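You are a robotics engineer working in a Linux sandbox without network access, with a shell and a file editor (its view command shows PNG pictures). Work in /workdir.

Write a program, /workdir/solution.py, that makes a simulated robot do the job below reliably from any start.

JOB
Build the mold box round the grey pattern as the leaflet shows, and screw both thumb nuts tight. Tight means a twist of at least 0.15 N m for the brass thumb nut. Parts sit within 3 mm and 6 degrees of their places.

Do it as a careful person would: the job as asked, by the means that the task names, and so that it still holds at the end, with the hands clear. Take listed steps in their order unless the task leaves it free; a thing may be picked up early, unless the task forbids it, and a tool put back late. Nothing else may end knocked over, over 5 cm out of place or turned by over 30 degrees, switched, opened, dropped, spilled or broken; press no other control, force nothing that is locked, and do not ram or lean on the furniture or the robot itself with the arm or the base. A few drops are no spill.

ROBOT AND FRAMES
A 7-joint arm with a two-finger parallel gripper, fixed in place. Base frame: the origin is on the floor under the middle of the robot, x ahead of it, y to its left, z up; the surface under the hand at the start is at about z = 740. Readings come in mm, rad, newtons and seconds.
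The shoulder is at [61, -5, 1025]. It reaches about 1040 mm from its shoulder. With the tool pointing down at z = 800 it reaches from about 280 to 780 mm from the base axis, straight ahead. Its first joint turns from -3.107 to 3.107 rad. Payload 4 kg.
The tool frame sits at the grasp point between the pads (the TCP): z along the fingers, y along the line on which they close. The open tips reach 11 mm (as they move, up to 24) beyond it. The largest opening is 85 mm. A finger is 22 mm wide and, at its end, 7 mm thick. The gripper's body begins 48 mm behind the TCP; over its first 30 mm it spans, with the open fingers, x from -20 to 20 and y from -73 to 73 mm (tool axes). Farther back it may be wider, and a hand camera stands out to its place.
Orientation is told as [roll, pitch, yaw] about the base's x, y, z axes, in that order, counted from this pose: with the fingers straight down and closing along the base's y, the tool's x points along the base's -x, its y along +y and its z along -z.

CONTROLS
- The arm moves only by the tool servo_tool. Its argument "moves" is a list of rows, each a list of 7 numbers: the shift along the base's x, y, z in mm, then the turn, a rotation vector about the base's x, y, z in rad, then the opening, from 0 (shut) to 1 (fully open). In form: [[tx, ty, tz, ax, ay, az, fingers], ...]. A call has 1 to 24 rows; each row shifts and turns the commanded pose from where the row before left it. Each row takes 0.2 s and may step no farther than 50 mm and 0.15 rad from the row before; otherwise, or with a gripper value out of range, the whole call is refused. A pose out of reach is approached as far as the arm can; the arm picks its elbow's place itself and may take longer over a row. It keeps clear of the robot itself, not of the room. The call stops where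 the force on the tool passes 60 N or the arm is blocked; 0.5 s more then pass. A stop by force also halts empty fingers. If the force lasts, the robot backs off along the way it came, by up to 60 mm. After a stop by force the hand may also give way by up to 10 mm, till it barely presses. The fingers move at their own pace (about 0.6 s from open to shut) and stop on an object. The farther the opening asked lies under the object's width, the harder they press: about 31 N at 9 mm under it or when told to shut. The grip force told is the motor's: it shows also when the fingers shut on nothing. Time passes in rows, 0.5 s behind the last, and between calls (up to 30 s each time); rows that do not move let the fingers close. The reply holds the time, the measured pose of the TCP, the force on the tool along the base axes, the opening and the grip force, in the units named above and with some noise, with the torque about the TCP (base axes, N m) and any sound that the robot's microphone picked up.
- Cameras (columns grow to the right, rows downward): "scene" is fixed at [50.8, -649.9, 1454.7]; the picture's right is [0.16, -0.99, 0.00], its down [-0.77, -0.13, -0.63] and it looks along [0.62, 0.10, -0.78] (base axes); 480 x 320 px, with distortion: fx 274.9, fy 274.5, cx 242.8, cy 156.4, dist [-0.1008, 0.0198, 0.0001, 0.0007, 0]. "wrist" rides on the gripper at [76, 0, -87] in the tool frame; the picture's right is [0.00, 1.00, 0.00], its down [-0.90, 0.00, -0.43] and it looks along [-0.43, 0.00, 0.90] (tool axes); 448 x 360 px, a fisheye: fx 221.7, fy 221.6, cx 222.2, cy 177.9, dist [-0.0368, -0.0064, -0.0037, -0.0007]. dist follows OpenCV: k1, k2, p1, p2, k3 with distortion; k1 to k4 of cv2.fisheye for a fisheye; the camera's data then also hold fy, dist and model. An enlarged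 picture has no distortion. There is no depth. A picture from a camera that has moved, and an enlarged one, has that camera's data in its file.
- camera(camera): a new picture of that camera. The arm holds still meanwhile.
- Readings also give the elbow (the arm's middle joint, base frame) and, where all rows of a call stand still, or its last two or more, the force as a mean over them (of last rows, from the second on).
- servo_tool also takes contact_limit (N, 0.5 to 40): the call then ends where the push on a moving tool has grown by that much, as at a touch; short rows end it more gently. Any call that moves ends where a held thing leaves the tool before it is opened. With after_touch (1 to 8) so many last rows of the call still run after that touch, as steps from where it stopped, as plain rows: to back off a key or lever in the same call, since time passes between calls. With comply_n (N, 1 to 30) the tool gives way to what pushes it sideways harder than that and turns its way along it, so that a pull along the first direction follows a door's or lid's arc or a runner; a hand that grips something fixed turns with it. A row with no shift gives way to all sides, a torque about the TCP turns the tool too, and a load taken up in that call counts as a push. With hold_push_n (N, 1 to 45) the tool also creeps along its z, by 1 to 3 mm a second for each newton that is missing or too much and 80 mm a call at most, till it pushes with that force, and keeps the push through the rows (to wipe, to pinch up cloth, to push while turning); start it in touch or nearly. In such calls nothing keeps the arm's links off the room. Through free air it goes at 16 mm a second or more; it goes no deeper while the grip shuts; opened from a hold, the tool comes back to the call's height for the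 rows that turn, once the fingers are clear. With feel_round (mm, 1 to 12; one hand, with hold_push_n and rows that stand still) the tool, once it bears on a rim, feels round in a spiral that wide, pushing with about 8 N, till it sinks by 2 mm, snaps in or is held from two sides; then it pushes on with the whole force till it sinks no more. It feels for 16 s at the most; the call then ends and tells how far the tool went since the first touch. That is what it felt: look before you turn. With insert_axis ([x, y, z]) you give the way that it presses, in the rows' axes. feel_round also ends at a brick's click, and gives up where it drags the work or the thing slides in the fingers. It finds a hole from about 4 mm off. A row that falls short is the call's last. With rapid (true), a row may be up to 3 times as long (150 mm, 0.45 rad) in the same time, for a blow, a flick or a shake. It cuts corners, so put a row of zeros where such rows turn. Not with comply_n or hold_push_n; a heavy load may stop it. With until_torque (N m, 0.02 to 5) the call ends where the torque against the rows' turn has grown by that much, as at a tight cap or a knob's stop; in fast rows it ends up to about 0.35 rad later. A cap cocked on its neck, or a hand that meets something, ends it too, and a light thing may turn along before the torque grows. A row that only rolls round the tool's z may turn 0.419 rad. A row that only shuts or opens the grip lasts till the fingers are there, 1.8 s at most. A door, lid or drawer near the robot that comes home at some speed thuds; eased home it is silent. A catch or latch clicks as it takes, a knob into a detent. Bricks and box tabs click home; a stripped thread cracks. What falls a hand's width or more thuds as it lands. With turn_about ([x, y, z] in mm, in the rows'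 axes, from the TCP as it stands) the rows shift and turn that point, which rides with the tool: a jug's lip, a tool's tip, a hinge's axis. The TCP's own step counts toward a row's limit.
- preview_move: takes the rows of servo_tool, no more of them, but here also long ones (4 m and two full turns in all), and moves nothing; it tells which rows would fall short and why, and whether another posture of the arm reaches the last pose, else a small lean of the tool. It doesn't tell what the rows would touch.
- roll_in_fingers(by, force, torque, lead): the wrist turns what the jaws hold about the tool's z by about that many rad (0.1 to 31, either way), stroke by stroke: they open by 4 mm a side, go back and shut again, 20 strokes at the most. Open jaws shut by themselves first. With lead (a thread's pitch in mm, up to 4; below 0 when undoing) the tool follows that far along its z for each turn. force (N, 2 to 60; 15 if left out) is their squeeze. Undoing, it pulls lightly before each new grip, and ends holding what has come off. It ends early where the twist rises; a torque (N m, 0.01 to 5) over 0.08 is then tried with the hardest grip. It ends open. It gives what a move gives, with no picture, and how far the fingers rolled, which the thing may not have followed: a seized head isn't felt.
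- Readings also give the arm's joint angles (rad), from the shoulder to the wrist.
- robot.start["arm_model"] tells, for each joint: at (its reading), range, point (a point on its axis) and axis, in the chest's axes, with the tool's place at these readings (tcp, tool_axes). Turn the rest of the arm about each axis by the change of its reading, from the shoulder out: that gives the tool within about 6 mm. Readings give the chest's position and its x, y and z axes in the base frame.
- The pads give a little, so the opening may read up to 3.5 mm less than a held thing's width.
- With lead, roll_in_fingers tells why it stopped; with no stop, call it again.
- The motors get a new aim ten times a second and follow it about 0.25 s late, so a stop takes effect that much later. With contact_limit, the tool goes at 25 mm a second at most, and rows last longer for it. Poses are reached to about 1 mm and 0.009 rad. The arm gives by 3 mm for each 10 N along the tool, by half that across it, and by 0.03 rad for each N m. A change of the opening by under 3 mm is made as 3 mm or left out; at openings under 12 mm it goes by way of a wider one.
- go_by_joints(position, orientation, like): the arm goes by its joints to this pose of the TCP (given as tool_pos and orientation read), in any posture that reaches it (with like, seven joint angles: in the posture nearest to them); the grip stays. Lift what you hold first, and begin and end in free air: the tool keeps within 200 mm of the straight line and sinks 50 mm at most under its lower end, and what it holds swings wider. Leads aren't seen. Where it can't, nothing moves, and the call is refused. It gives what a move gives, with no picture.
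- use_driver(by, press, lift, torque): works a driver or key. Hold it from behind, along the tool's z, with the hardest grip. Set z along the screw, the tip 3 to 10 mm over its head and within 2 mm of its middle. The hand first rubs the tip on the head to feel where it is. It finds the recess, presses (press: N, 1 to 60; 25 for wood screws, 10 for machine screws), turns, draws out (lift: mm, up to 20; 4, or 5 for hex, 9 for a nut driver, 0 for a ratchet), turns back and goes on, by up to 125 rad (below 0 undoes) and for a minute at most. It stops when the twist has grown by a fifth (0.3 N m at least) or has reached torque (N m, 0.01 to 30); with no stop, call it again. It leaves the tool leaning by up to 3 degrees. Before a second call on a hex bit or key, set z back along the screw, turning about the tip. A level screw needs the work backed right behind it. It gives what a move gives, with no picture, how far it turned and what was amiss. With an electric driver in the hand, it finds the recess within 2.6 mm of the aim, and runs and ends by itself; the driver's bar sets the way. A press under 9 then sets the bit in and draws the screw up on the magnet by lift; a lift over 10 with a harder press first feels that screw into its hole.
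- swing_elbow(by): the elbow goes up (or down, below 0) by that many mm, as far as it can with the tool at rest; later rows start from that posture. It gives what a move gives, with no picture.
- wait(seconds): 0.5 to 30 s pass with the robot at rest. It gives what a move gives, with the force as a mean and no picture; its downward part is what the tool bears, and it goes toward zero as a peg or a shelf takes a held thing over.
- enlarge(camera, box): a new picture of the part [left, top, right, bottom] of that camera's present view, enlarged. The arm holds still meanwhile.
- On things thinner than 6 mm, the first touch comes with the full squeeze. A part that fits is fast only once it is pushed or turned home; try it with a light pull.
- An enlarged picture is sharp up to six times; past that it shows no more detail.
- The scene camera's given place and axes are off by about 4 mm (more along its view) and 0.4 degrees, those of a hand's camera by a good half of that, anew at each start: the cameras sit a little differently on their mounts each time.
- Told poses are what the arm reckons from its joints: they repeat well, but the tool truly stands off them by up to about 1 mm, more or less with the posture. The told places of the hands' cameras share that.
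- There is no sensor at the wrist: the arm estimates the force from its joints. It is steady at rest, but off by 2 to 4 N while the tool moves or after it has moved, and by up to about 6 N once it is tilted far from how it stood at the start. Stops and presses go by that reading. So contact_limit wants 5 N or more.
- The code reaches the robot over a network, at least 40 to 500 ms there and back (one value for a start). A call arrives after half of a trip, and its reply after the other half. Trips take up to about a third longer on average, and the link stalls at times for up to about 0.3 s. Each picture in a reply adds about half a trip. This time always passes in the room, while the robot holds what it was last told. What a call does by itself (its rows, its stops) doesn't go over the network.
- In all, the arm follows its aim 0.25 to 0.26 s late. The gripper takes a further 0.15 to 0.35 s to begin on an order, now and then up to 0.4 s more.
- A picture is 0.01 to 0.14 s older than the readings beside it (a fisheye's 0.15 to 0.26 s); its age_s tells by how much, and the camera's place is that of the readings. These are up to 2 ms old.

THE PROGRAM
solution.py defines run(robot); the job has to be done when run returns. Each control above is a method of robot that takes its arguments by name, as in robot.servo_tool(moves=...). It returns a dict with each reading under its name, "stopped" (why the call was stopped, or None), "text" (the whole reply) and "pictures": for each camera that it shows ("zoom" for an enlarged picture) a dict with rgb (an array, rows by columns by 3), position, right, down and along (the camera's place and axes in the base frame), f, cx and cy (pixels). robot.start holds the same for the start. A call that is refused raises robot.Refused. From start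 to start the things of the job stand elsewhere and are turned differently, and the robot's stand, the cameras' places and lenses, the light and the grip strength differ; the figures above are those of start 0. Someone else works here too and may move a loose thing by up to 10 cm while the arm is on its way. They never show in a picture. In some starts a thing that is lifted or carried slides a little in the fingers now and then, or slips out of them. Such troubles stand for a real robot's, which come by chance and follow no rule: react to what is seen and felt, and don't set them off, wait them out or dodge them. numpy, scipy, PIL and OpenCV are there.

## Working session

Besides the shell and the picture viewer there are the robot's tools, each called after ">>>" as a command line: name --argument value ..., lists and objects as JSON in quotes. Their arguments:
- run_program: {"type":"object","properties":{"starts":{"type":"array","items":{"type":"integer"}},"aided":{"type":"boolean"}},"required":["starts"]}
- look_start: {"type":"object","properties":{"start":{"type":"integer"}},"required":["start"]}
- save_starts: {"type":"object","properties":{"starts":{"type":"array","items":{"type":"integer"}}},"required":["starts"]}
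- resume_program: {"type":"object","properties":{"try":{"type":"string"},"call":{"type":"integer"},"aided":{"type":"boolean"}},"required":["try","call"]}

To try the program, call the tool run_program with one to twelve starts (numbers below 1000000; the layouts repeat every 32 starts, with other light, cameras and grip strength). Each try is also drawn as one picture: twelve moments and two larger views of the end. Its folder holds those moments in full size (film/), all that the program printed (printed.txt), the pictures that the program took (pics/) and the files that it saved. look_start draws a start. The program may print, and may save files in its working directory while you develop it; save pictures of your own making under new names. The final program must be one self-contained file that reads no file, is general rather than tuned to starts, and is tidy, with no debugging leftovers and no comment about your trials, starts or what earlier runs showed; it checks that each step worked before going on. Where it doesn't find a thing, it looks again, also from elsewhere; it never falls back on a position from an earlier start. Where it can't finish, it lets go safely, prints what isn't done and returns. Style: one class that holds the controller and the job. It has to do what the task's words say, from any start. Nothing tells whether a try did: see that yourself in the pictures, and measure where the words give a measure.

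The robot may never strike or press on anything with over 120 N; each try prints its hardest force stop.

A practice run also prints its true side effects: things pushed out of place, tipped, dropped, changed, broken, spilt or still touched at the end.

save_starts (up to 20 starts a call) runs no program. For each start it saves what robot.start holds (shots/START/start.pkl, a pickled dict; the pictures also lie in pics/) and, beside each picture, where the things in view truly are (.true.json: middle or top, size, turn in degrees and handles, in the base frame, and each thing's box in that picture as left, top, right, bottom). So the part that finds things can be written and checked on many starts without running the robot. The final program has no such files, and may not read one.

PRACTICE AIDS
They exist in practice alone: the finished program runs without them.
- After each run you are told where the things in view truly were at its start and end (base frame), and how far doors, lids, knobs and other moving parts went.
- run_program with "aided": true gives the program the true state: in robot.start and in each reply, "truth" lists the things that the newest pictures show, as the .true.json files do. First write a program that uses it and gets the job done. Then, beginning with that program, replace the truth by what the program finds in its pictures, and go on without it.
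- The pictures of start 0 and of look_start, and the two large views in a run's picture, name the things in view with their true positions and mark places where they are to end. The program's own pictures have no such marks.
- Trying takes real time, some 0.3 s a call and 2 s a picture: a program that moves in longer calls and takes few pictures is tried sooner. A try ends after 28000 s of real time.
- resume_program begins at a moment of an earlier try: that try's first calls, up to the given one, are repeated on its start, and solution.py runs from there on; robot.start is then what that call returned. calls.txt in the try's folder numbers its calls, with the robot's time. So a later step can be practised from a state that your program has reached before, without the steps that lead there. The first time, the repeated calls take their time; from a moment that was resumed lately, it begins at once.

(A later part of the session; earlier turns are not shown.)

```bash
cd /workdir && ls && wc -l parts/*.py && cat parts/00_head.py parts/05_tools.py
```

```text
__pycache__
build.sh
cal.pkl
cal0.npy
ck.py
cols.pkl
dev.py
dev_solution.py
e1.py
e2.py
e3.py
e4.py
ed.py
exp_hard.py
faults.py
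g1.py
g2.py
geo.py
lg.sh
lib.py
mold.py
mold_old.py
mont.py
parts
parts_v1
parts_v2
parts_v3
pics
runs
rv.py
shots
solution.py
start0
t1.py
t10.py
t11.py
t12.py
t13.py
t14.py
t15.py
t16.py
t17.py
t18.py
t19.py
t2.py
t20.py
t21.py
t22.py
t23.py
t24.py
t25.py
t3.py
t4.py
t5.py
t6.py
t7.py
t8.py
t9.py
tr.py
tracer.py
tt.py
vm.py
   91 parts/00_head.py
   62 parts/05_tools.py
  114 parts/07_shapes.py
  201 parts/10_motion.py
  288 parts/20_see.py
  305 parts/30_find.py
  320 parts/40_grip.py
   92 parts/45_insert.py
  122 parts/50_job.py
 1595 total
"""Builds the mold box of the leaflet: pattern, blue walls, orange walls, clamp bar, thumb nuts, pouring cone.

Things are found by fitting their known shapes to the edges in the hand camera's pictures.
Lengths are in mm and angles in rad; a pose is a 4 x 4 matrix in the robot's base frame.
"""
from collections import Counter
from functools import partial
from itertools import product

import cv2
import numpy as np
from scipy.spatial import ConvexHull
from scipy.spatial.transform import Rotation

TURN = 2 * np.pi
UP = np.array([0.0, 0.0, 1.0])
DOWN = np.diag([-1.0, 1.0, -1.0])      # the tool's axes at orientation [0, 0, 0]

TABLE = 740.0                          # the table's height, until it has been felt
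BOARD = 9.0                            # the project board's thickness
STUD = 72.0                            # the studs' distance from the base's middle
SHARP = 0.8                            # faces whose normals agree less than this meet in a visible edge
THREAD = 6.6                           # how far a nut screws down from where it first rests on its stud
TRIES = 20                             # steps spent on one item of the job before giving up
TWIST = 0.25                           # N m to which the nuts are tightened

# Each colour's spread, and its shades in light and shadow: the logarithms of red over green and of green over blue.
COLOURS = {
    "grey": (0.11, [(-0.02, -0.03), (0.01, 0.03)]),
    "black": (0.12, [(0, -0.07), (-0.02, -0.17)]),
    "brown": (0.13, [(0.15, 0.15), (0.1, 0.1), (0.21, 0.21)]),
    "wood": (0.13, [(0.06, 0.2), (0.1, 0.29), (0.17, 0.37)]),
    "blue": (0.16, [(-0.72, -0.52), (-0.56, -0.44), (-0.41, -0.36), (-0.26, -0.27)]),
    "orange": (0.17, [(0.4, 0.54), (0.55, 0.7), (0.58, 0.5), (0.77, 0.82), (0.76, 0.62), (0.71, 0.42), (0.62, 0.22),
                      (0.48, 0.02)]),
    "brass": (0.16, [(0.04, 0.48), (0.09, 0.68), (0.2, 0.85), (0.35, 0.75), (0.28, 0.6)]),
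}

# The parts in the leaflet's order.
#   seats: x, y, z and heading of the part's middle, from the middle of the base's top
#   entry: how far over its seat it first meets anything
#   free: how far over its seat it may seem to stand when it is let go
#   width, waist: its size along its y, by which it is put in, and the point that is then between the fingers
#   depths, asides: how far the fingertips may go past that point and stand beside it, the best first
#   across: the turn that takes its y to a second line by which it can be gripped, and its size along that
#   lies: the directions in it that may point up when it is not upright, and how many turns it then needs
WALL = dict(free=9, width=5, waist=(24, 0, 14), across=((TURN / 4, 0, 0), 44),
            lies={(1, 0, 0): 1, (0, 1, 0): 2, (0, 0, -1): 2})
PARTS = {
    "pattern": dict(seats=[(0, 0, 5.2, 0)], entry=4, free=9, width=48.5, waist=(0, 0, 2.5),
                    depths=(4.5, 2.5, 0.5, -0.5), asides=(0,), across=((0, 0, TURN / 4), 56),
                    lies={(0, 1, 0): 1, (0, 0, -1): 2}),
    "blue wall": dict(WALL, seats=[(0, y, 18, 0) for y in (38, -38)], entry=4, depths=(10, 6), asides=(0, 12, -12)),
    "orange wall": dict(WALL, seats=[(x, 0, 18, TURN / 4) for x in (41, -41)], entry=44, depths=(6, 4), asides=(0,)),
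    "bar": dict(seats=[(0, 0, 45.4, 0)], entry=23.6, free=6, width=24, waist=(0, 0, 0),
                depths=(3.5, 2.5, 1.5, 0.5), asides=(0, 18, -18, 36, -36, 54, -54), lies={}),
    "nut": dict(seats=[(x, 0, 57.4 + THREAD, 0) for x in (STUD, -STUD)], entry=7, free=3, width=28,
                waist=(0, 0, 2.5), depths=(6, 4, 2), asides=(0,), lies={(0, 1, 0): 1, (0, 0, -1): 2}),
    "cone": dict(seats=[(0, 0, 57.2, 0)], entry=12, free=6, width=36, waist=(0, 0, 13), depths=(7, 5, 3),
                 asides=(0,), lies={(0, 0.91, 0.42): 1, (0, 1, 0): 1.2, (0, 0, -1): 2}),
}


class MoldBoxBuilder:
    def __init__(self, robot):
        self.robot = robot
        self.take(robot.start)
        self.aim = self.at                 # the commanded pose
        self.opening = min(1.0, self.width / 85.0)
        arm = robot.start["arm_model"]
        joints = np.array(arm["point"])
        self.shoulder = np.array(robot.start["chest position"]) + [*joints[0, :2], joints[1, 2]]
        self.arm_length = np.linalg.norm(joints[3] - joints[1]) + np.linalg.norm(joints[5] - joints[3])
        self.hand_length = np.linalg.norm(arm["tcp"] - joints[5])
        self.lens = np.linalg.inv(self.at) @ self.told(robot.start["pictures"]["wrist"])
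        self.mount = np.zeros(6)           # how the hand's camera sits off its told place
        self.cast = np.zeros(2)            # its colour cast
        self.hands, self.ups = {}, {}
        self.shapes = self.make_shapes()
        self.table = TABLE
        self.board = self.base = None
        self.fixtures = []                 # name and pose of the racks and the holder
        self.loose = {name: [] for name in PARTS}    # the poses at which parts seem to lie, the likeliest first
        self.built = {}                    # (name, seat number): the part's pose on the base
        self.astray = set()                # the kinds of which one may lie any way up
        self.balky = set()                 # the kinds of which one did not sit when it had been put in
        self.held = None                   # name and pose in the tool's frame
        self.gripped = 0.0                 # the opening at which the fingers closed on it
        self.jolted = False                # whether it has met anything since
        self.tight = set()                 # the seat numbers of the nuts that are tight
        self.calibrated = False
    # ------------------------------------------------------------------ geometry

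    @staticmethod
    def unit(vector):
        return vector / np.maximum(np.linalg.norm(vector, axis=-1, keepdims=True), 1e-12)

    @staticmethod
    def turn(vector):
        return cv2.Rodrigues(np.array(vector, float))[0]

    @staticmethod
    def between(start, end):
        """The least turn that takes one direction to another."""
        return Rotation.align_vectors(end, start)[0].as_matrix()

    @staticmethod
    def pose(point, axes=np.eye(3)):
        pose = np.eye(4)
        pose[:3, :3], pose[:3, 3] = axes, point
        return pose

    @staticmethod
    def carried(pose, points):
        return points @ pose[:3, :3].T + pose[:3, 3]

    @staticmethod
    def ring(count, phase=0.0):
        angles = phase + np.arange(count) * TURN / count
        return np.c_[np.cos(angles), np.sin(angles), np.zeros(count)]

    @staticmethod
    def apart(a, b):
        """The distance and the angle between two poses."""
        cosine = (np.trace(a[:3, :3].T @ b[:3, :3]) - 1) / 2
        return np.linalg.norm(a[:3, 3] - b[:3, 3]), np.arccos(np.clip(cosine, -1, 1))

    def shifted(self, pose, shift):
        return self.pose(pose[:3, 3] + shift, pose[:3, :3])

    def nudge(self, change):
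        return self.pose(change[:3], self.turn(change[3:]))

    def told(self, picture):
        """A camera's pose as the robot tells it."""
        axes = np.array([picture["right"], picture["down"], picture["along"]], float).T
        return self.pose(picture["position"], Rotation.from_matrix(axes).as_matrix())

    @staticmethod
    def project(view, points):
        """The pixels at which a view shows the points."""
        x, y, z = ((points - view["eye"][:3, 3]) @ view["eye"][:3, :3]).T
        k = view.get("dist", np.zeros(5))
        if view.get("model") == "fisheye":
            radius = np.hypot(x, y) + 1e-9
            angle = np.arctan2(radius, z)
            scale = angle * np.polyval([k[3], k[2], k[1], k[0], 1], angle ** 2) / radius
        else:
            scale = 1 / np.maximum(z, 1e-3)
            square = np.minimum((x * x + y * y) * scale ** 2, 4)
            scale = scale * (1 + k[0] * square + k[1] * square ** 2)
        return np.c_[view["cx"] + view["f"] * x * scale, view["cy"] + view.get("fy", view["f"]) * y * scale]
```

```bash
cd /workdir && cat parts/07_shapes.py parts/10_motion.py
```

```text
    # ------------------------------------------------------------------ shapes

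    def prism(self, polygon, heights, scales=(1, 1), spacing=3.0, axes=np.eye(3), centre=(0, 0, 0), rims=(0, 1, 2)):
        """A body's edges (point, direction, the two faces' normals), skin (point, normal) and hull (planes)."""
        flat = np.array(polygon, float)[:, :2]
        loops = [np.c_[flat * scale, np.full(len(flat), z)] @ axes.T + centre for z, scale in zip(heights, scales)]
        sides = [self.unit(np.cross(np.roll(low, -1, 0) - low, high - low)) for low, high in zip(loops, loops[1:])]
        faces = [np.tile(-axes[:, 2], (len(flat), 1)), *sides, np.tile(axes[:, 2], (len(flat), 1))]
        lines = [line for low, high, side in zip(loops, loops[1:], sides)
                 for line in zip(low, high, side, np.roll(side, 1, 0))]
        lines += [line for k, loop in enumerate(loops) if k in rims
                  for line in zip(loop, np.roll(loop, -1, 0), faces[k], faces[k + 1])]
        edges, skin = [], []
        for a, b, n, m in lines:
            count = max(1, round(np.linalg.norm(b - a) / spacing))
            for point in a + (b - a) * (np.arange(count)[:, None] + 0.5) / count:
                edges.append((point, self.unit(b - a), n, m))
                if n @ m < SHARP:
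                    skin += [(point - 1.6 * self.unit(q - p * (p @ q)), p) for p, q in ((n, m), (m, n))]
        corners = np.concatenate(loops)
        planes = np.unique(ConvexHull(corners).equations.round(6), axis=0)
        return dict(edges=np.array(edges), skin=np.array(skin), hulls=[planes], corners=corners)

    def block(self, length, width, *heights, **options):
        outline = np.array([[1, 1], [-1, 1], [-1, -1], [1, -1]]) * [length / 2, width / 2]
        return self.prism(outline, heights, **options)

    def disc(self, radius, *heights, **options):
        return self.prism(self.ring(32 if radius > 10 else 16) * radius, heights, **options)

    @staticmethod
    def mouth(body, end=1):
        """The upper (end 1) or lower (end -1) rim of a body, as the mouth of a hole."""
        edges = body["edges"][(end * body["edges"][:, 2:, 2] > 0.9).any(1)]
        edges[:, 2:, :2] *= -1
        return dict(edges=edges, skin=body["skin"][:0], hulls=[], corners=body["corners"][:0])

    @staticmethod
    def joined(*pieces, **facts):
        shape = {key: np.concatenate([piece[key] for piece in pieces]) for key in ("edges", "skin", "corners")}
        shape["hulls"] = [hull for piece in pieces for hull in piece["hulls"]]
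        shape["radius"] = np.linalg.norm(shape["corners"], axis=1).max()
        return dict(shape, **facts)

    def wall(self, length, thickness, slot, sign, colour):
        """A wall along x with two slots, open upward (sign 1) or downward (sign -1)."""
        half, end = 21.85, length / 2 - slot - 3.15
        outline = [(-length / 2, half), (-length / 2, -half), (length / 2, -half), (length / 2, half)]
        for x in (slot, -slot):
            side = [(4.65, half), (3.15, half - 1.5), (3.15, -0.7)]
            outline += [(x + u, z) for u, z in side] + [(x - u, z) for u, z in side[::-1]]
        body = self.prism(outline, (-thickness / 2, thickness / 2), spacing=2, axes=self.turn([sign * TURN / 4, 0, 0]))
        filling = [self.block(length, thickness, *sorted((-half * sign, -0.7 * sign))),
                   self.block(2 * slot - 6.3, thickness, -half, half)]
        filling += [self.block(end, thickness, -half, half, centre=(x * (length - end) / 2, 0, 0)) for x in (-1, 1)]
        return self.joined(dict(body, hulls=self.joined(*filling)["hulls"]), colour=colour, folds=2)

    def bar(self):
        """The clamp bar; its end holes can be seen through."""
        holes = [self.disc(radius, -5, 5, centre=(x, 0, 0)) for x, radius in ((-STUD, 3.55), (0, 6.6), (STUD, 3.55))]
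        filling = [self.block(170, 8.3, -5, 5, centre=(0, y, 0)) for y in (-7.7, 7.7)]
        filling += [self.block(length, 23.7, -5, 5, centre=(x, 0, 0))
                    for x, length in ((-80.3, 9.4), (0, 136.8), (80.3, 9.4))]
        body = dict(self.block(170, 23.7, -5, 5, spacing=4), hulls=self.joined(*filling)["hulls"])
        return self.joined(body, *map(self.mouth, holes), self.mouth(holes[0], -1), self.mouth(holes[2], -1),
                           colour="black", folds=2)

    def make_shapes(self):
        """The things of the job, each about its middle; the base and the board about the middle of their tops."""
        hollows = [self.block(113.4, 6.3, -4, 0, centre=(0, y, 0), spacing=7) for y in (-38, 38)]
        hollows += [self.block(6.3, 107.4, -4, 0, centre=(x, 0, 0), spacing=7) for x in (-41, 41)]
        hollows += [self.prism(self.ring(6) * 29.04, (-4, 0), spacing=6)]
        studs = [self.disc(*size, centre=(x, 0, 0), rims=[1], spacing=6)
                 for x in (-STUD, STUD) for size in ((7, 0, 40.4), (3, 40.4, 63.5))]
        return {
            "board": self.joined(self.block(760, 330, -BOARD, 0, spacing=12, rims=[1]), colour="brown", folds=2),
            "base": self.joined(self.block(176, 128, -16, 0, rims=[1]), *studs, *map(self.mouth, hollows),
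                                colour=None, folds=2),
            "pattern": self.joined(self.prism(self.ring(6) * 27.9, (-8, 8.3), (1, 0.99)), colour="grey", folds=6),
            "blue wall": self.wall(112, 4.55, 41.1, 1, "blue"),
            "orange wall": self.wall(105.7, 4.75, 38, -1, "orange"),
            "bar": self.bar(),
            "nut": self.joined(self.disc(14.1, -2, 7), self.disc(7.5, -7, -2, rims=[0]),
                               self.mouth(self.disc(3.4, -7, 7)), colour="brass", folds=0),
            "cone": self.joined(self.disc(18, -6, 8, 18, scales=(0.5, 1, 1)), self.disc(6, -17, -6, rims=[0]),
                                self.mouth(self.disc(16, 0, 18)), colour="grey", folds=0),
            "leaflet": self.joined(self.block(900, 40, 0, 400, spacing=60, axes=self.turn([-0.5, 0, 0]))),
            "rack": self.joined(self.block(120, 14, -3, 3), colour="wood", folds=2),
            "holder": self.joined(self.block(24, 24, -5, 5), self.mouth(self.block(13, 13, 0, 5)),
                                  colour="wood", folds=4),
        }

    @staticmethod
    def tip(width):
        """How far the fingers reach beyond the TCP at an opening."""
        return np.sqrt(57 ** 2 - (width / 2 - 6) ** 2) - 32.6

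    def hand(self, width):
        """The gripper's shape at an opening, in the tool's frame; its last hull is the camera."""
        width = round(width)
        if width not in self.hands:
            y, z, pieces = width / 2, self.tip(width), []
            for side in (1, -1):
                axes = np.array([[0, 0, side], [side, 0, 0], [0, 1, 0]])
                for half, outline in ((11, [(y, z), (y, z - 38), (y + 15, z - 38), (y + 8, z - 19), (y + 7.5, z)]),
                                      (14, [(y + 3, z - 38), (y + 3, z - 52), (y + 33, z - 58), (y + 33, z - 47),
                                            (y + 15, z - 38)]),
                                      (20, [(y + 2, z - 41), (2, -83), (45, -90), (y + 33, z - 58)])):
                    pieces.append(self.prism(outline, (-half, half), axes=axes, spacing=3 if half < 12 else 6))
            pieces += [self.block(62, 90, -150, -72, spacing=9), self.disc(50, -330, -130, spacing=25),
                       self.block(70, 60, -135, -78, centre=(66, 0, 0), spacing=9)]
            self.hands[width] = self.joined(*pieces)
        return self.hands[width]
    # ------------------------------------------------------------------ the arm

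    def take(self, reply):
        """Notes the readings of a reply."""
        self.reply = reply
        self.at = self.pose(reply["tool_pos"], Rotation.from_euler("xyz", reply["orientation"]).as_matrix() @ DOWN)
        self.width = reply["grip_width"]
        return reply

    def attitude(self, tool):
        """A tool pose's lean (a rotation vector) and its heading about the vertical."""
        axis = np.cross(-UP, tool[:3, 2])
        lean = axis / max(np.linalg.norm(axis), 1e-9) * np.arccos(np.clip(-tool[2, 2], -1, 1))
        level = self.turn(-lean) @ tool[:3, :3] @ DOWN
        return lean, np.arctan2(level[1, 0], level[0, 0])

    def bearing(self, tool):
        """The direction in which the wrist lies from the shoulder."""
        wrist = tool[:3, 3] - self.hand_length * tool[:3, 2] - self.shoulder
        return np.arctan2(wrist[1], wrist[0])

    def roll(self, tool):
        """The last joint's place in its travel, 0 to 2 pi; at both ends the camera is on the robot's side."""
        return (self.attitude(tool)[1] - self.bearing(tool)) % TURN

    def stretch(self, tool):
        """How far the wrist is from the shoulder, less the arm's length."""
        return np.linalg.norm(tool[:3, 3] - self.hand_length * tool[:3, 2] - self.shoulder) - self.arm_length

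    def upright(self, point, roll):
        """The tool pointing down at a point."""
        tool = self.pose(point, DOWN)
        return self.pose(point, self.turn(UP * (self.bearing(tool) + roll)) @ DOWN)

    def within_reach(self, tool, spare=12.0):
        """The pose, leaning outward just enough for the arm to reach it."""
        out = self.unit(np.cross(tool[:3, 3] - self.shoulder, UP))
        for angle in np.arange(0, 0.9, 0.004):
            leaning = self.pose(tool[:3, 3], self.turn(out * angle) @ tool[:3, :3])
            if self.stretch(leaning) <= -spare:
                break
        return leaning

    def leaflet(self):
        """The pose of the leaflet, which leans back behind the board; its y points away from the robot."""
        away = self.board[:3, 1] * np.sign(self.board[:3, 1] @ (self.board[:3, 3] - self.shoulder))
        return self.pose(self.board[:3, 3] + away * 200, np.c_[np.cross(away, UP), away, UP])

    def off_the_leaflet(self, tool):
        """The pose, drawn toward the robot just enough to keep the hand well clear of the leaflet."""
        if self.board is None:
            return tool
        _, y, z = self.carried(np.linalg.inv(self.leaflet()) @ tool, self.hand(85)["corners"]).T
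        return self.shifted(tool, -self.leaflet()[:3, 1] * max(0.0, (y - 0.5 * z).max() + 35))

    def rows(self, path):
        """The rows that take the tool from the first pose through the others."""
        turns = [Rotation.from_matrix(b[:3, :3] @ a[:3, :3].T).as_rotvec() for a, b in zip(path, path[1:])]
        return [[float(v) for v in (*(b - a)[:3, 3], *turn, self.opening)] for a, b, turn in zip(path, path[1:], turns)]

    def follow(self, path, rest=0, **options):
        """Runs the tool through the poses, one to a row. Tells whether it got to the end."""
        path = list(path) + [path[-1]] * rest
        for first in range(0, len(path), 24):
            part = path[first:first + 24]
            rows = self.rows([self.aim] + part)
            start, self.aim = self.aim, part[-1]
            reply = self.take(self.robot.servo_tool(moves=rows, **options))
            stop = reply["stopped"] or ""
            self.jolted |= bool(stop)
            if "row's line" in stop:
                way = self.unit(self.aim[:3, 3] - start[:3, 3])
                self.aim = self.shifted(start, way * (way @ (self.at[:3, 3] - start[:3, 3])))
            elif stop or "out of reach" in reply["text"]:
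                self.aim = self.at
            else:
                continue
            return False
        return True

    def line(self, goal, step=40.0, swing=0.13, start=None):
        """Poses on the straight way to the goal."""
        start = self.aim if start is None else start
        shift = goal[:3, 3] - start[:3, 3]
        turn = Rotation.from_matrix(goal[:3, :3] @ start[:3, :3].T).as_rotvec()
        count = int(max(np.linalg.norm(shift) / step, np.linalg.norm(turn) / swing)) + 1
        return [self.pose(start[:3, 3] + shift * s, self.turn(turn * s) @ start[:3, :3])
                for s in np.arange(1, count + 1) / count]

    def route(self, start, goal, height, step=40.0, swing=0.13):
        """Poses on the way up to a height, across and down; the wrist turns within its travel."""
        (lean0, yaw0), (lean1, _) = self.attitude(start), self.attitude(goal)
        roll = self.roll(start)
        if start is self.aim:
            roll += TURN * np.round((self.reply["joint angles"][6] + np.pi - roll) / TURN)
        yaw1 = yaw0 + self.roll(goal) - roll + self.bearing(goal) - self.bearing(start)
        a, b = (np.r_[tool[:2, 3], max(tool[2, 3], height)] for tool in (start, goal))
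        across = [self.within_reach(self.pose(a + (b - a) * s, self.turn(lean0 + (lean1 - lean0) * s)
                                              @ self.turn(UP * (yaw0 + (yaw1 - yaw0) * s)) @ DOWN))
                  for s in np.linspace(0, 1, 161)]
        fine = (self.line(across[0], 4, 0.015, start) + across + self.line(goal, 4, 0.015, across[-1]))
        path = [start]
        for tool, ahead in zip(fine, fine[1:]):
            gap, angle = self.apart(path[-1], ahead)
            if gap > step or angle > swing or (tool is across[0] and start[2, 3] < height - 3):
                path.append(tool)
        return path[1:] + [goal]

    def headroom(self):
        """The height of the TCP at which the hand, with what it holds, clears everything on the table."""
        tops = [self.carried(poses[0], self.shapes[name]["corners"])[:, 2].max()
                for name, poses in self.loose.items() if poses]
        below = 0.0
        if self.held:
            below = np.linalg.norm(self.held[1][:3, 3]) + self.shapes[self.held[0]]["radius"]
            below = min(below, 55.0) if self.held[1][2, 2] < -0.95 and self.at[2, 2] < -0.95 else below
        return max(tops + [self.table + 90]) + max(below, 24.0) + 16

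    def travel(self, goal, height=0.0, slack=1.0):
        """Takes the hand to a pose over everything on the table."""
        for _ in range(3):
            arrived = self.follow(self.route(self.aim, goal, max(height, self.headroom()), 30 if self.held else 44), 2)
            gap, angle = self.apart(self.at, goal)
            self.check_held()
            if not self.reply["stopped"] and gap < 2.5 * slack and angle < 0.02 * slack:
                return
            if self.reply["stopped"]:
                self.aim = self.at
                self.follow(self.line(self.within_reach(self.shifted(self.at, UP * 25))))
            elif not arrived:
                self.straighten()
            else:
                self.aim = self.at
        raise RuntimeError("the arm did not get to where it should")

    def straighten(self):
        """Brings the elbow back over the line from the shoulder to the hand."""
        self.take(self.robot.swing_elbow(by=300))
        self.aim = self.at

    def fingers(self, width):
        """Sets the opening and lets the fingers get there."""
        self.opening = float(np.clip(width / 85.0, 0, 1))
        self.follow([self.aim], 1)

    def feel(self, shift, force=6.0, step=2.0):
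        """Moves straight until something is touched. Tells whether it was."""
        return not self.follow(self.line(self.shifted(self.aim, shift), step), contact_limit=force)

    def move(self, goal, step=20.0, rest=2):
        """Moves straight to a pose through free air."""
        if not self.follow(self.line(goal, step), rest):
            self.check_held()
            raise RuntimeError("the hand was stopped on its way")
        self.check_held()

    def align(self, goal):
        """Brings the tool to a pose more finely than a single move does; each hop overcomes the dead band."""
        aim = goal
        for _ in range(4):
            self.move(self.pose(aim[:3, 3] + UP * 2.5, self.turn(UP * 0.02) @ aim[:3, :3]), rest=0)
            self.move(aim)
            shift, turn = (goal - self.at)[:3, 3], Rotation.from_matrix(goal[:3, :3] @ self.at[:3, :3].T).as_rotvec()
            if np.linalg.norm(shift[:2]) < 0.25 and abs(turn[2]) < 0.003:
                return
            aim = self.pose(aim[:3, 3] + 0.8 * shift, self.turn(0.8 * turn) @ aim[:3, :3])

    # ------------------------------------------------------------------ the hand's camera

    def eye(self, tool, mount=None):
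        """The camera's pose for a tool pose."""
        return tool @ self.lens @ self.nudge(self.mount if mount is None else mount)

    def picture(self, points, margin=12.0):
        """An enlarged picture that takes in the points, with the tool pose that it was taken from."""
        eye, fisheye = self.eye(self.at), self.robot.start["pictures"]["wrist"]
        pixels = self.project(dict(fisheye, eye=eye), points)
        rows, columns = fisheye["rgb"].shape[:2]
        low, high = pixels.min(0), pixels.max(0)
        half = np.clip((high - low).max() / 2 + margin, 37, 150)
        u, v = np.clip((low + high) / 2, half, [columns - half, rows - half])
        view = self.robot.enlarge(camera="wrist", box=[int(u - half), int(v - half), int(u + half), int(v + half)])
        view = dict(view["pictures"]["zoom"], width=self.width, held=self.held)
        view["tool"] = self.pose(self.at[:3, 3], self.told(view)[:3, :3] @ self.lens[:3, :3].T)
        view["eye"] = self.eye(view["tool"])
        return view

    def look_at(self, point, radius, distance, roll, slant=0.3):
        """Takes a picture of what lies round a point, seen clear of the fingers at that slant to the tool."""
        height = self.headroom()
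        ray = np.array([-np.sin(slant), 0, np.cos(slant)])
        tool = self.upright(point, roll)
        for angle in np.arange(0, 0.9, 0.02):
            axes = self.turn(self.unit(np.cross(point - self.shoulder, UP)) * angle) @ tool[:3, :3]
            least = (height - point[2] + axes[2] @ self.lens[:3, 3]) / max(-axes[2] @ ray, 0.3)
            goal = self.pose(point - axes @ (self.lens[:3, 3] + ray * max(distance, least)), axes)
            goal = self.off_the_leaflet(goal)
            if self.stretch(goal) < -20:
                break
        self.travel(goal, slack=8)
        return self.picture(point + radius * self.ring(8) @ axes.T, 0)
```

```bash
cd /workdir && cat parts/20_see.py
```

```text
    # ------------------------------------------------------------------ finding shapes in pictures

    def hidden(self, points, source, shape, pose, margin):
        """Which points a shape, grown by the margin, hides from a source."""
        local = (np.r_[points, [source]] - pose[:3, 3]) @ pose[:3, :3]
        hit = np.zeros(len(points), bool)
        for planes in shape["hulls"]:
            height = local @ planes[:, :3].T + planes[:, 3] - margin
            near, far = height[:-1], height[-1]
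            share = near / (near - far + 1e-9)
            enter = np.where(near > 0, np.where(far > 0, 2, share), 0).max(1)
            leave = np.where((far > 0) & (near <= 0), share, 1).min(1)
            hit |= enter < leave
        return hit

    def visible(self, view, shape, pose, others=(), key="edges"):
        """The samples of a shape's edges or skin that a view can show."""
        source = view["eye"][:3, 3]
        samples = shape[key]
        ray = self.unit((source - pose[:3, 3]) @ pose[:3, :3] - samples[:, 0])
        if key == "edges":
            a, b = (samples[:, 2] * ray).sum(1), (samples[:, 3] * ray).sum(1)
            sharp = (samples[:, 2] * samples[:, 3]).sum(1) < SHARP
            samples = samples[np.where(sharp, np.maximum(a, b) > 0.02, a * b < 0)]
        else:
            samples = samples[(samples[:, 1] * ray).sum(1) > 0.25]
        points = self.carried(pose, samples[:, 0])
        hit = self.hidden(points, source, shape, pose, -0.35)
        for other, place, margin in others:
            hit |= self.hidden(points, source, other, place, margin)
        return samples[~hit]

    def normals(self, view, pose, edges):
        """Where edge samples lie in a view, and the directions across them."""
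        pixels = self.project(view, self.carried(pose, edges[:, 0]))
        along = self.unit(self.project(view, self.carried(pose, edges[:, 0] + 0.1 * edges[:, 1])) - pixels)
        return pixels, along[:, ::-1] * [-1, 1]

    @staticmethod
    def tones(view):
        """A view's picture, smoothed, as lightness and two colour differences."""
        if "tones" not in view:
            mix = np.array([[1 / 3, 1 / 3, 1 / 3], [1, -1, 0], [0, 1, -1]], np.float32)
            view["tones"] = cv2.GaussianBlur(view["rgb"].astype(np.float32) @ mix.T, (0, 0), 0.8)
        return view["tones"]

    def seek_edges(self, view, pose, edges, reach):
        """The pictured edge nearest to each sample: its pixel, the direction across it and how clear it is."""
        pixels, across = self.normals(view, pose, edges)
        steps = np.arange(-reach - 2, reach + 2.01, 0.5)
        line = pixels[:, None] + across[:, None] * steps[:, None]
        left, centre, right = (cv2.remap(self.tones(view), (line + aside * across[:, None, ::-1] * [-1, 1]).astype(np.float32),
                                         None, cv2.INTER_CUBIC, borderMode=cv2.BORDER_REPLICATE) for aside in (-1.5, 0, 1.5))
        profile = (left + centre + right) / 3
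        rise = np.linalg.norm(profile[:, 2:] - profile[:, :-2], axis=2)
        askew = (np.linalg.norm(right - left, axis=2)[:, 1:-1] / 3 / (rise + 1))[:, 1:-1]
        slope = rise / (profile[..., :1].mean(1) + 20)
        before, middle, after = slope[:, :-2], slope[:, 1:-1], slope[:, 2:]
        clear = np.clip((middle - np.percentile(slope, 15, axis=1)[:, None] - 0.004) / 0.016, 0, None)
        true = np.exp(-(askew / 0.55) ** 4) * ((middle >= before) & (middle >= after))
        merit = np.sqrt(np.minimum(clear, 6)) * true
        best = (merit * np.exp(-0.7 * (steps[2:-2] / reach) ** 2)).argmax(1)
        a, b, c, clear, true = (m[np.arange(len(edges)), best] for m in (before, middle, after, clear, true))
        offset = steps[2:-2][best] + 0.25 * np.clip((a - c) / np.minimum(a - 2 * b + c, -1e-9), -2, 2)
        inside = ((pixels > 3) & (pixels < np.array(view["rgb"].shape[1::-1]) - 4)).all(1)
        return pixels + across * offset[:, None], across, np.minimum(clear, 1) * true * inside, inside

    @staticmethod
    def sorted_by_direction(across):
        """Each edge sample's direction, as one of eight, and a weight that lets the rare directions count."""
        bins = np.round(np.arctan2(across[:, 1], across[:, 0]) * 16 / TURN).astype(int) % 8
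        weights = (np.bincount(bins)[bins] + 1).astype(np.float32) ** -0.4
        return bins, weights / weights.sum()

    def adjust(self, scenes, slack, reaches):
        """Finds the numbers x, each about within its slack, at which scenes(x) fit their pictures best.

        scenes(x) lists (view, shape, pose, what may hide it). Returns x and each scene's share of edges found."""
        x, slack = np.zeros(len(slack)), np.array(slack, float)
        for reach in reaches:
            samples = [self.visible(*scene) for scene in scenes(x)]
            if min(map(len, samples)) < 8:
                return x, np.zeros(len(samples))
            found = [self.seek_edges(view, pose, edges, reach) for (view, _, pose, _), edges in zip(scenes(x), samples)]

            def misses(y):
                return [((self.project(view, self.carried(pose, edges[:, 0])) - hit[0]) * hit[1]).sum(1)
                        for (view, _, pose, _), edges, hit in zip(scenes(y), samples, found)]

            trust = np.concatenate([hit[2] for hit in found])
            miss = np.concatenate(misses(x))
            slopes = np.array([np.concatenate(misses(x + step)) - miss for step in np.diag(slack) * 1e-3]).T * 1e3
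            change = np.zeros(len(x))
            for spread in np.geomspace(2 * reach, max(0.7, reach / 3), 6):
                weight = 0.5 * trust / (1 + ((miss + slopes @ change) / spread) ** 2) ** 2
                change = -np.linalg.solve((slopes.T * weight) @ slopes + np.eye(len(x)),
                                          (slopes.T * weight) @ miss + x / slack)
            x = x + change * slack
        scores = []
        for (view, _, pose, _), (_, across, trust, inside), miss in zip(scenes(x), found, misses(x)):
            weights = self.sorted_by_direction(across)[1]
            tolerance = max(1.2, 0.4 * self.sharpness(view, pose[:3, 3]))
            scores.append(weights @ (trust * np.exp(-(miss / tolerance) ** 2)) / max(weights @ inside, 0.6))
        return x, np.array(scores)

    @staticmethod
    def sharpness(view, point):
        """Pixels to a mm at a point."""
        return view["f"] / np.linalg.norm(point - view["eye"][:3, 3])

    def screens(self, view, name, pose):
        """What may hide a thing in a view: the hand, what it holds, and the things round about."""
        hand = self.hand(view["width"])
        screens = [(dict(hulls=hand["hulls"][:-1]), view["tool"], 1.5)]
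        if view["held"] and view["held"][0] != name:
            screens.append((self.shapes[view["held"][0]], view["tool"] @ view["held"][1], 2.0))
        for other, place in self.fixed_things() + self.rack_under(name, pose):
            distance = np.linalg.norm((place - pose)[:2, 3])
            if (other != name or distance > 20) and distance < self.shapes[other]["radius"] + self.shapes[name]["radius"] + 40:
                screens.append((self.shapes[other], place, 0.2))
        return screens

    def fit(self, views, name, pose, slack, reach=2.0, axes=None):
        """A thing's pose, refined on views from within reach mm, and how well the worst view bears it out.

        The slack is for shifts along and turns about the axes, which are the thing's own unless given."""
        axes = pose[:3, :3] if axes is None else axes
        screens = [self.screens(view, name, pose) for view in views]

        def varied(x):
            return self.pose(pose[:3, 3] + axes @ x[:3], self.turn(axes @ x[3:6]) @ pose[:3, :3])

        def scenes(x):
            place = varied(x)
            offsets = x[6:].reshape(-1, 3) if len(views) > 1 else [0]
            return [(view, self.shapes[name], self.shifted(place, offset), screen)
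                    for view, offset, screen in zip(views, offsets, screens)]

        reach = np.clip(reach * self.sharpness(views[-1], pose[:3, 3]), 3, 16)
        x, scores = self.adjust(scenes, list(slack) + [0.3] * 3 * len(views) * (len(views) > 1),
                                np.geomspace(reach, 2, 4 + (reach > 8)))
        return varied(x), min(score * min(1.0, 0.2 + 1.2 * self.coloured(*scene)) for scene, score in zip(scenes(x), scores))

    def chroma(self, view):
        """Lightness and the two colour ratios of each pixel, as logarithms, less the camera's colour cast."""
        red, green, blue = np.log(cv2.GaussianBlur(view["rgb"].astype(np.float32), (0, 0), 0.8) + 4).transpose(2, 0, 1)
        return (red + green + blue) / 3, np.dstack([red - green, green - blue]) - self.cast

    def likeness(self, view, colour):
        """How like a colour each pixel is, 0 to 1."""
        if colour is None:
            return np.ones(view["rgb"].shape[:2])
        if colour not in view:
            light, ratios = self.chroma(view)
            spread, shades = COLOURS[colour]
            like = np.exp(-np.min([((ratios - shade) ** 2).sum(2) for shade in shades], 0) / spread ** 2)
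            if colour == "black":
                like *= np.clip((4.7 - light) / 0.4, 0, 1)
            elif colour == "wood":
                like *= np.clip((light - cv2.GaussianBlur(light, (0, 0), 20)) / 0.2, 0, 1)
            elif colour == "brass":
                glare = np.clip((light - min(np.median(light) + 0.15, 5.2)) / 0.2, 0, 0.7)
                like = np.maximum(like, glare * np.clip((0.15 + 0.1 * ratios[..., 1] - ratios[..., 0]) / 0.1, 0, 1))
            view[colour] = like
        return view[colour]

    def coloured(self, view, shape, pose, others):
        """How far a thing's visible skin has the colour that it should."""
        skin = self.carried(pose, self.visible(view, shape, pose, others, "skin")[:, 0])
        likes = self.sampled(view, self.likeness(view, shape["colour"]), skin)
        return likes.mean() if len(likes) else 0.0

    def responses(self, view):
        """For eight directions, how clear an edge lies across it at or next to each pixel, 0 to 1."""
        tones = self.tones(view)
        detail = (tones - cv2.GaussianBlur(tones, (0, 0), 3)) / (cv2.GaussianBlur(tones[..., :1], (0, 0), 2) + 20)[..., None]
        gx, gy = (cv2.Sobel(detail, -1, *order) / 8 for order in ((1, 0), (0, 1)))
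        xx, yy, xy = (cv2.GaussianBlur((a * b).sum(2), (0, 0), 0.8) for a, b in ((gx, gx), (gy, gy), (gx, gy)))
        size, angle = np.hypot(xx - yy, 2 * xy) ** 0.5, np.arctan2(2 * xy, xx - yy)
        size *= (size / (cv2.dilate(size, np.ones((5, 5))) + 1e-6))
        clear = np.clip(size / 0.025 - 0.1, 0, 1) ** 0.6
        return [cv2.dilate(clear * np.clip(4 * np.cos(angle - k * TURN / 8) - 2.6, 0, 1), np.ones((2, 2)))
                for k in range(8)]

    def overhead(self, view, middle, scale, size):
        """A view redrawn as if it looked straight down, with a point in its middle, at so many pixels to a mm."""
        eye = self.pose(view["eye"][:3, 3], np.diag([1.0, -1.0, -1.0]))
        plan = dict(eye=eye, f=scale * (eye[2, 3] - middle[2]), cx=0.0, cy=0.0)
        plan["cx"], plan["cy"] = size // 2 - self.project(plan, middle[None])[0]
        grid = np.indices((size, size)).T.reshape(-1, 2)
        pixels = self.project(view, self.onto(plan, grid, middle[2])).astype(np.float32).reshape(size, size, 2)
        shrink = np.linalg.norm(pixels[size // 2, size // 2 + 1] - pixels[size // 2, size // 2])
        smooth = cv2.GaussianBlur(view["rgb"], (0, 0), max(0.01, 0.45 * (shrink - 1)))
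        plan["rgb"] = cv2.remap(smooth, pixels, None, cv2.INTER_CUBIC, borderMode=cv2.BORDER_REPLICATE)
        plan["seen"] = ((pixels > 2) & (pixels < np.array(smooth.shape[1::-1]) - 3)).all(2)
        return plan

    @staticmethod
    def onto(view, pixels, height):
        """The points at a height that an enlarged picture shows at these pixels."""
        rays = np.c_[(pixels - [view["cx"], view["cy"]]) / view["f"], np.ones(len(pixels))] @ view["eye"][:3, :3].T
        return view["eye"][:3, 3] + rays * (height - view["eye"][2, 3]) / np.minimum(rays[:, 2:], -0.05)

    def ground(self, point):
        """The height of what lies under a point: the base, the board or the bare table."""
        if self.board is None:
            return self.table + BOARD
        x, y, _ = abs((point - self.board[:3, 3]) @ self.board[:3, :3])
        return self.base[2, 3] if self.over_base(point) else self.table + BOARD * (x < 380 and y < 165)

    def over_base(self, point):
        x, y, _ = abs((point - self.base[:3, 3]) @ self.base[:3, :3])
        return x < 88 and y < 64

    def attitudes(self, name, thorough):
        """The ways in which a thing may lie."""
        folds = self.shapes[name]["folds"]
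        if not folds:
            tilts = {"nut": range(15, 181, 15) if thorough else (25, 50, 75, 95, 180),
                     "cone": range(20, 181, 15) if thorough else (50, 68, 180)}[name]
            return [np.eye(3)] + [self.turn(axis * tilt) for tilt in np.radians(tilts)
                                  for axis in self.ring(max(1, round((26 if thorough else 18) * np.sin(tilt))))]
        count = {2: 48, 4: 10, 6: 8}[folds]
        leans = [np.zeros(3)] + (list(self.ring(8 if thorough else 4) * 0.28) if name == "pattern" else [])
        rolls = [0]
        if name in self.astray and name == "pattern":
            leans += list(self.ring(12) * TURN / 4)
        elif name in self.astray:
            rolls = np.radians(range(-120, 121, 15) if thorough else (0, 55, -55, 90, -90))
        return [self.turn(UP * k * TURN / folds / count) @ self.turn(lean) @ self.turn([roll, 0, 0])
                for lean in leans for roll in rolls for k in range(count)]

    def match(self, view, name, attitudes, middle, within):
        """The poses near a point at which a thing's outline and colour suit a view, with their merits."""
        shape = self.shapes[name]
        scale = min(1.1 * self.sharpness(view, middle), np.clip(36 / shape["radius"], 0.6, 1.7))
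        count = int(np.ceil(2 * within / np.clip(2.4 * shape["radius"], 56, 110)))
        span = 2 * int(within * scale / count) + 2
        rim = int(1.6 * shape["radius"] * scale) + 4
        plan = self.overhead(view, middle, scale, count * span + 2 * rim)
        like = self.likeness(plan, shape["colour"])
        maps = [cv2.GaussianBlur(m, (0, 0), 0.7) for m in self.responses(plan)] + [like]
        windows = np.lib.stride_tricks.sliding_window_view(np.where(plan["seen"], maps, 0.2).astype(np.float32),
                                                           (span, span), axis=(1, 2))
        found = []
        for corner in rim + span * np.indices((count, count)).T.reshape(-1, 2):
            if (like * plan["seen"])[corner[1]:corner[1] + span, corner[0]:corner[0] + span].max() < 0.4:
                continue
            centre = (corner + span // 2)[None]
            here = self.onto(plan, centre, middle[2])[0]
            floors = {self.ground(here + aside) for aside in self.ring(4) * (span / scale / 2 + 20) * (count == 1)}
            floors = {min(floor, self.table + BOARD) for floor in floors} if name == "base" else floors
            ways = [(axes, floor - (shape["corners"] @ axes[2]).min()) for floor in floors for axes in attitudes]
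            merits = []
            for axes, height in ways:
                pose = self.pose(self.onto(plan, centre, height)[0], axes)
                edges, skin = self.visible(plan, shape, pose), self.visible(plan, shape, pose, key="skin")
                pixels, across = self.normals(plan, pose, edges[::len(edges) // 120 + 1])
                bins, weights = self.sorted_by_direction(across)
                inner = self.project(plan, self.carried(pose, skin[::len(skin) // 30 + 1, 0]))
                (u, v), (i, j) = (np.clip(p.round().astype(int) - span // 2, 0, len(like) - span).T
                                  for p in (pixels, inner))
                merits.append(np.tensordot(weights, windows[bins, v, u], 1) * (0.2 + 0.8 * windows[8, j, i].mean(0)))
            merits = np.array(merits, np.float32)
            best = merits.max(0)
            for v, u in np.argwhere((best == cv2.dilate(best, np.ones((5, 5)))) & (best > 0.2)):
                for k in np.argsort(-merits[:, v, u])[:3]:
                    point = self.onto(plan, (corner + [u, v])[None], ways[k][1])[0]
                    found.append((merits[k, v, u], self.pose(point, ways[k][0])))
        return sorted(found, key=lambda item: -item[0])

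    def slack(self, name):
        """How far a thing at rest may be off a rough pose."""
        if name in ("nut", "cone", "pattern"):
            return [3, 3, 3, 0.12, 0.12, 0.08]
        return [3, 3, 3, 0.12, 0.05, 0.05] if name in self.astray else [3, 3, 0.7, 0.02, 0.01, 0.05]

    def spot(self, view, name, middle, within, thorough=False):
        """The poses, fitted to one view, at which a thing may lie near a point, with their merits, the best first."""
        tried, found = [], []
        for _, pose in self.match(view, name, self.attitudes(name, thorough), middle, within):
            if len(tried) == 14:
                break
            if self.vacant(name, pose) and sum(np.linalg.norm(pose[:3, 3] - p) < 12 for p in tried) < 3 + 7 * thorough:
                tried.append(pose[:3, 3])
                found.append(self.fit([view], name, pose, self.slack(name)))
        return sorted(found, key=lambda item: -item[1])
```

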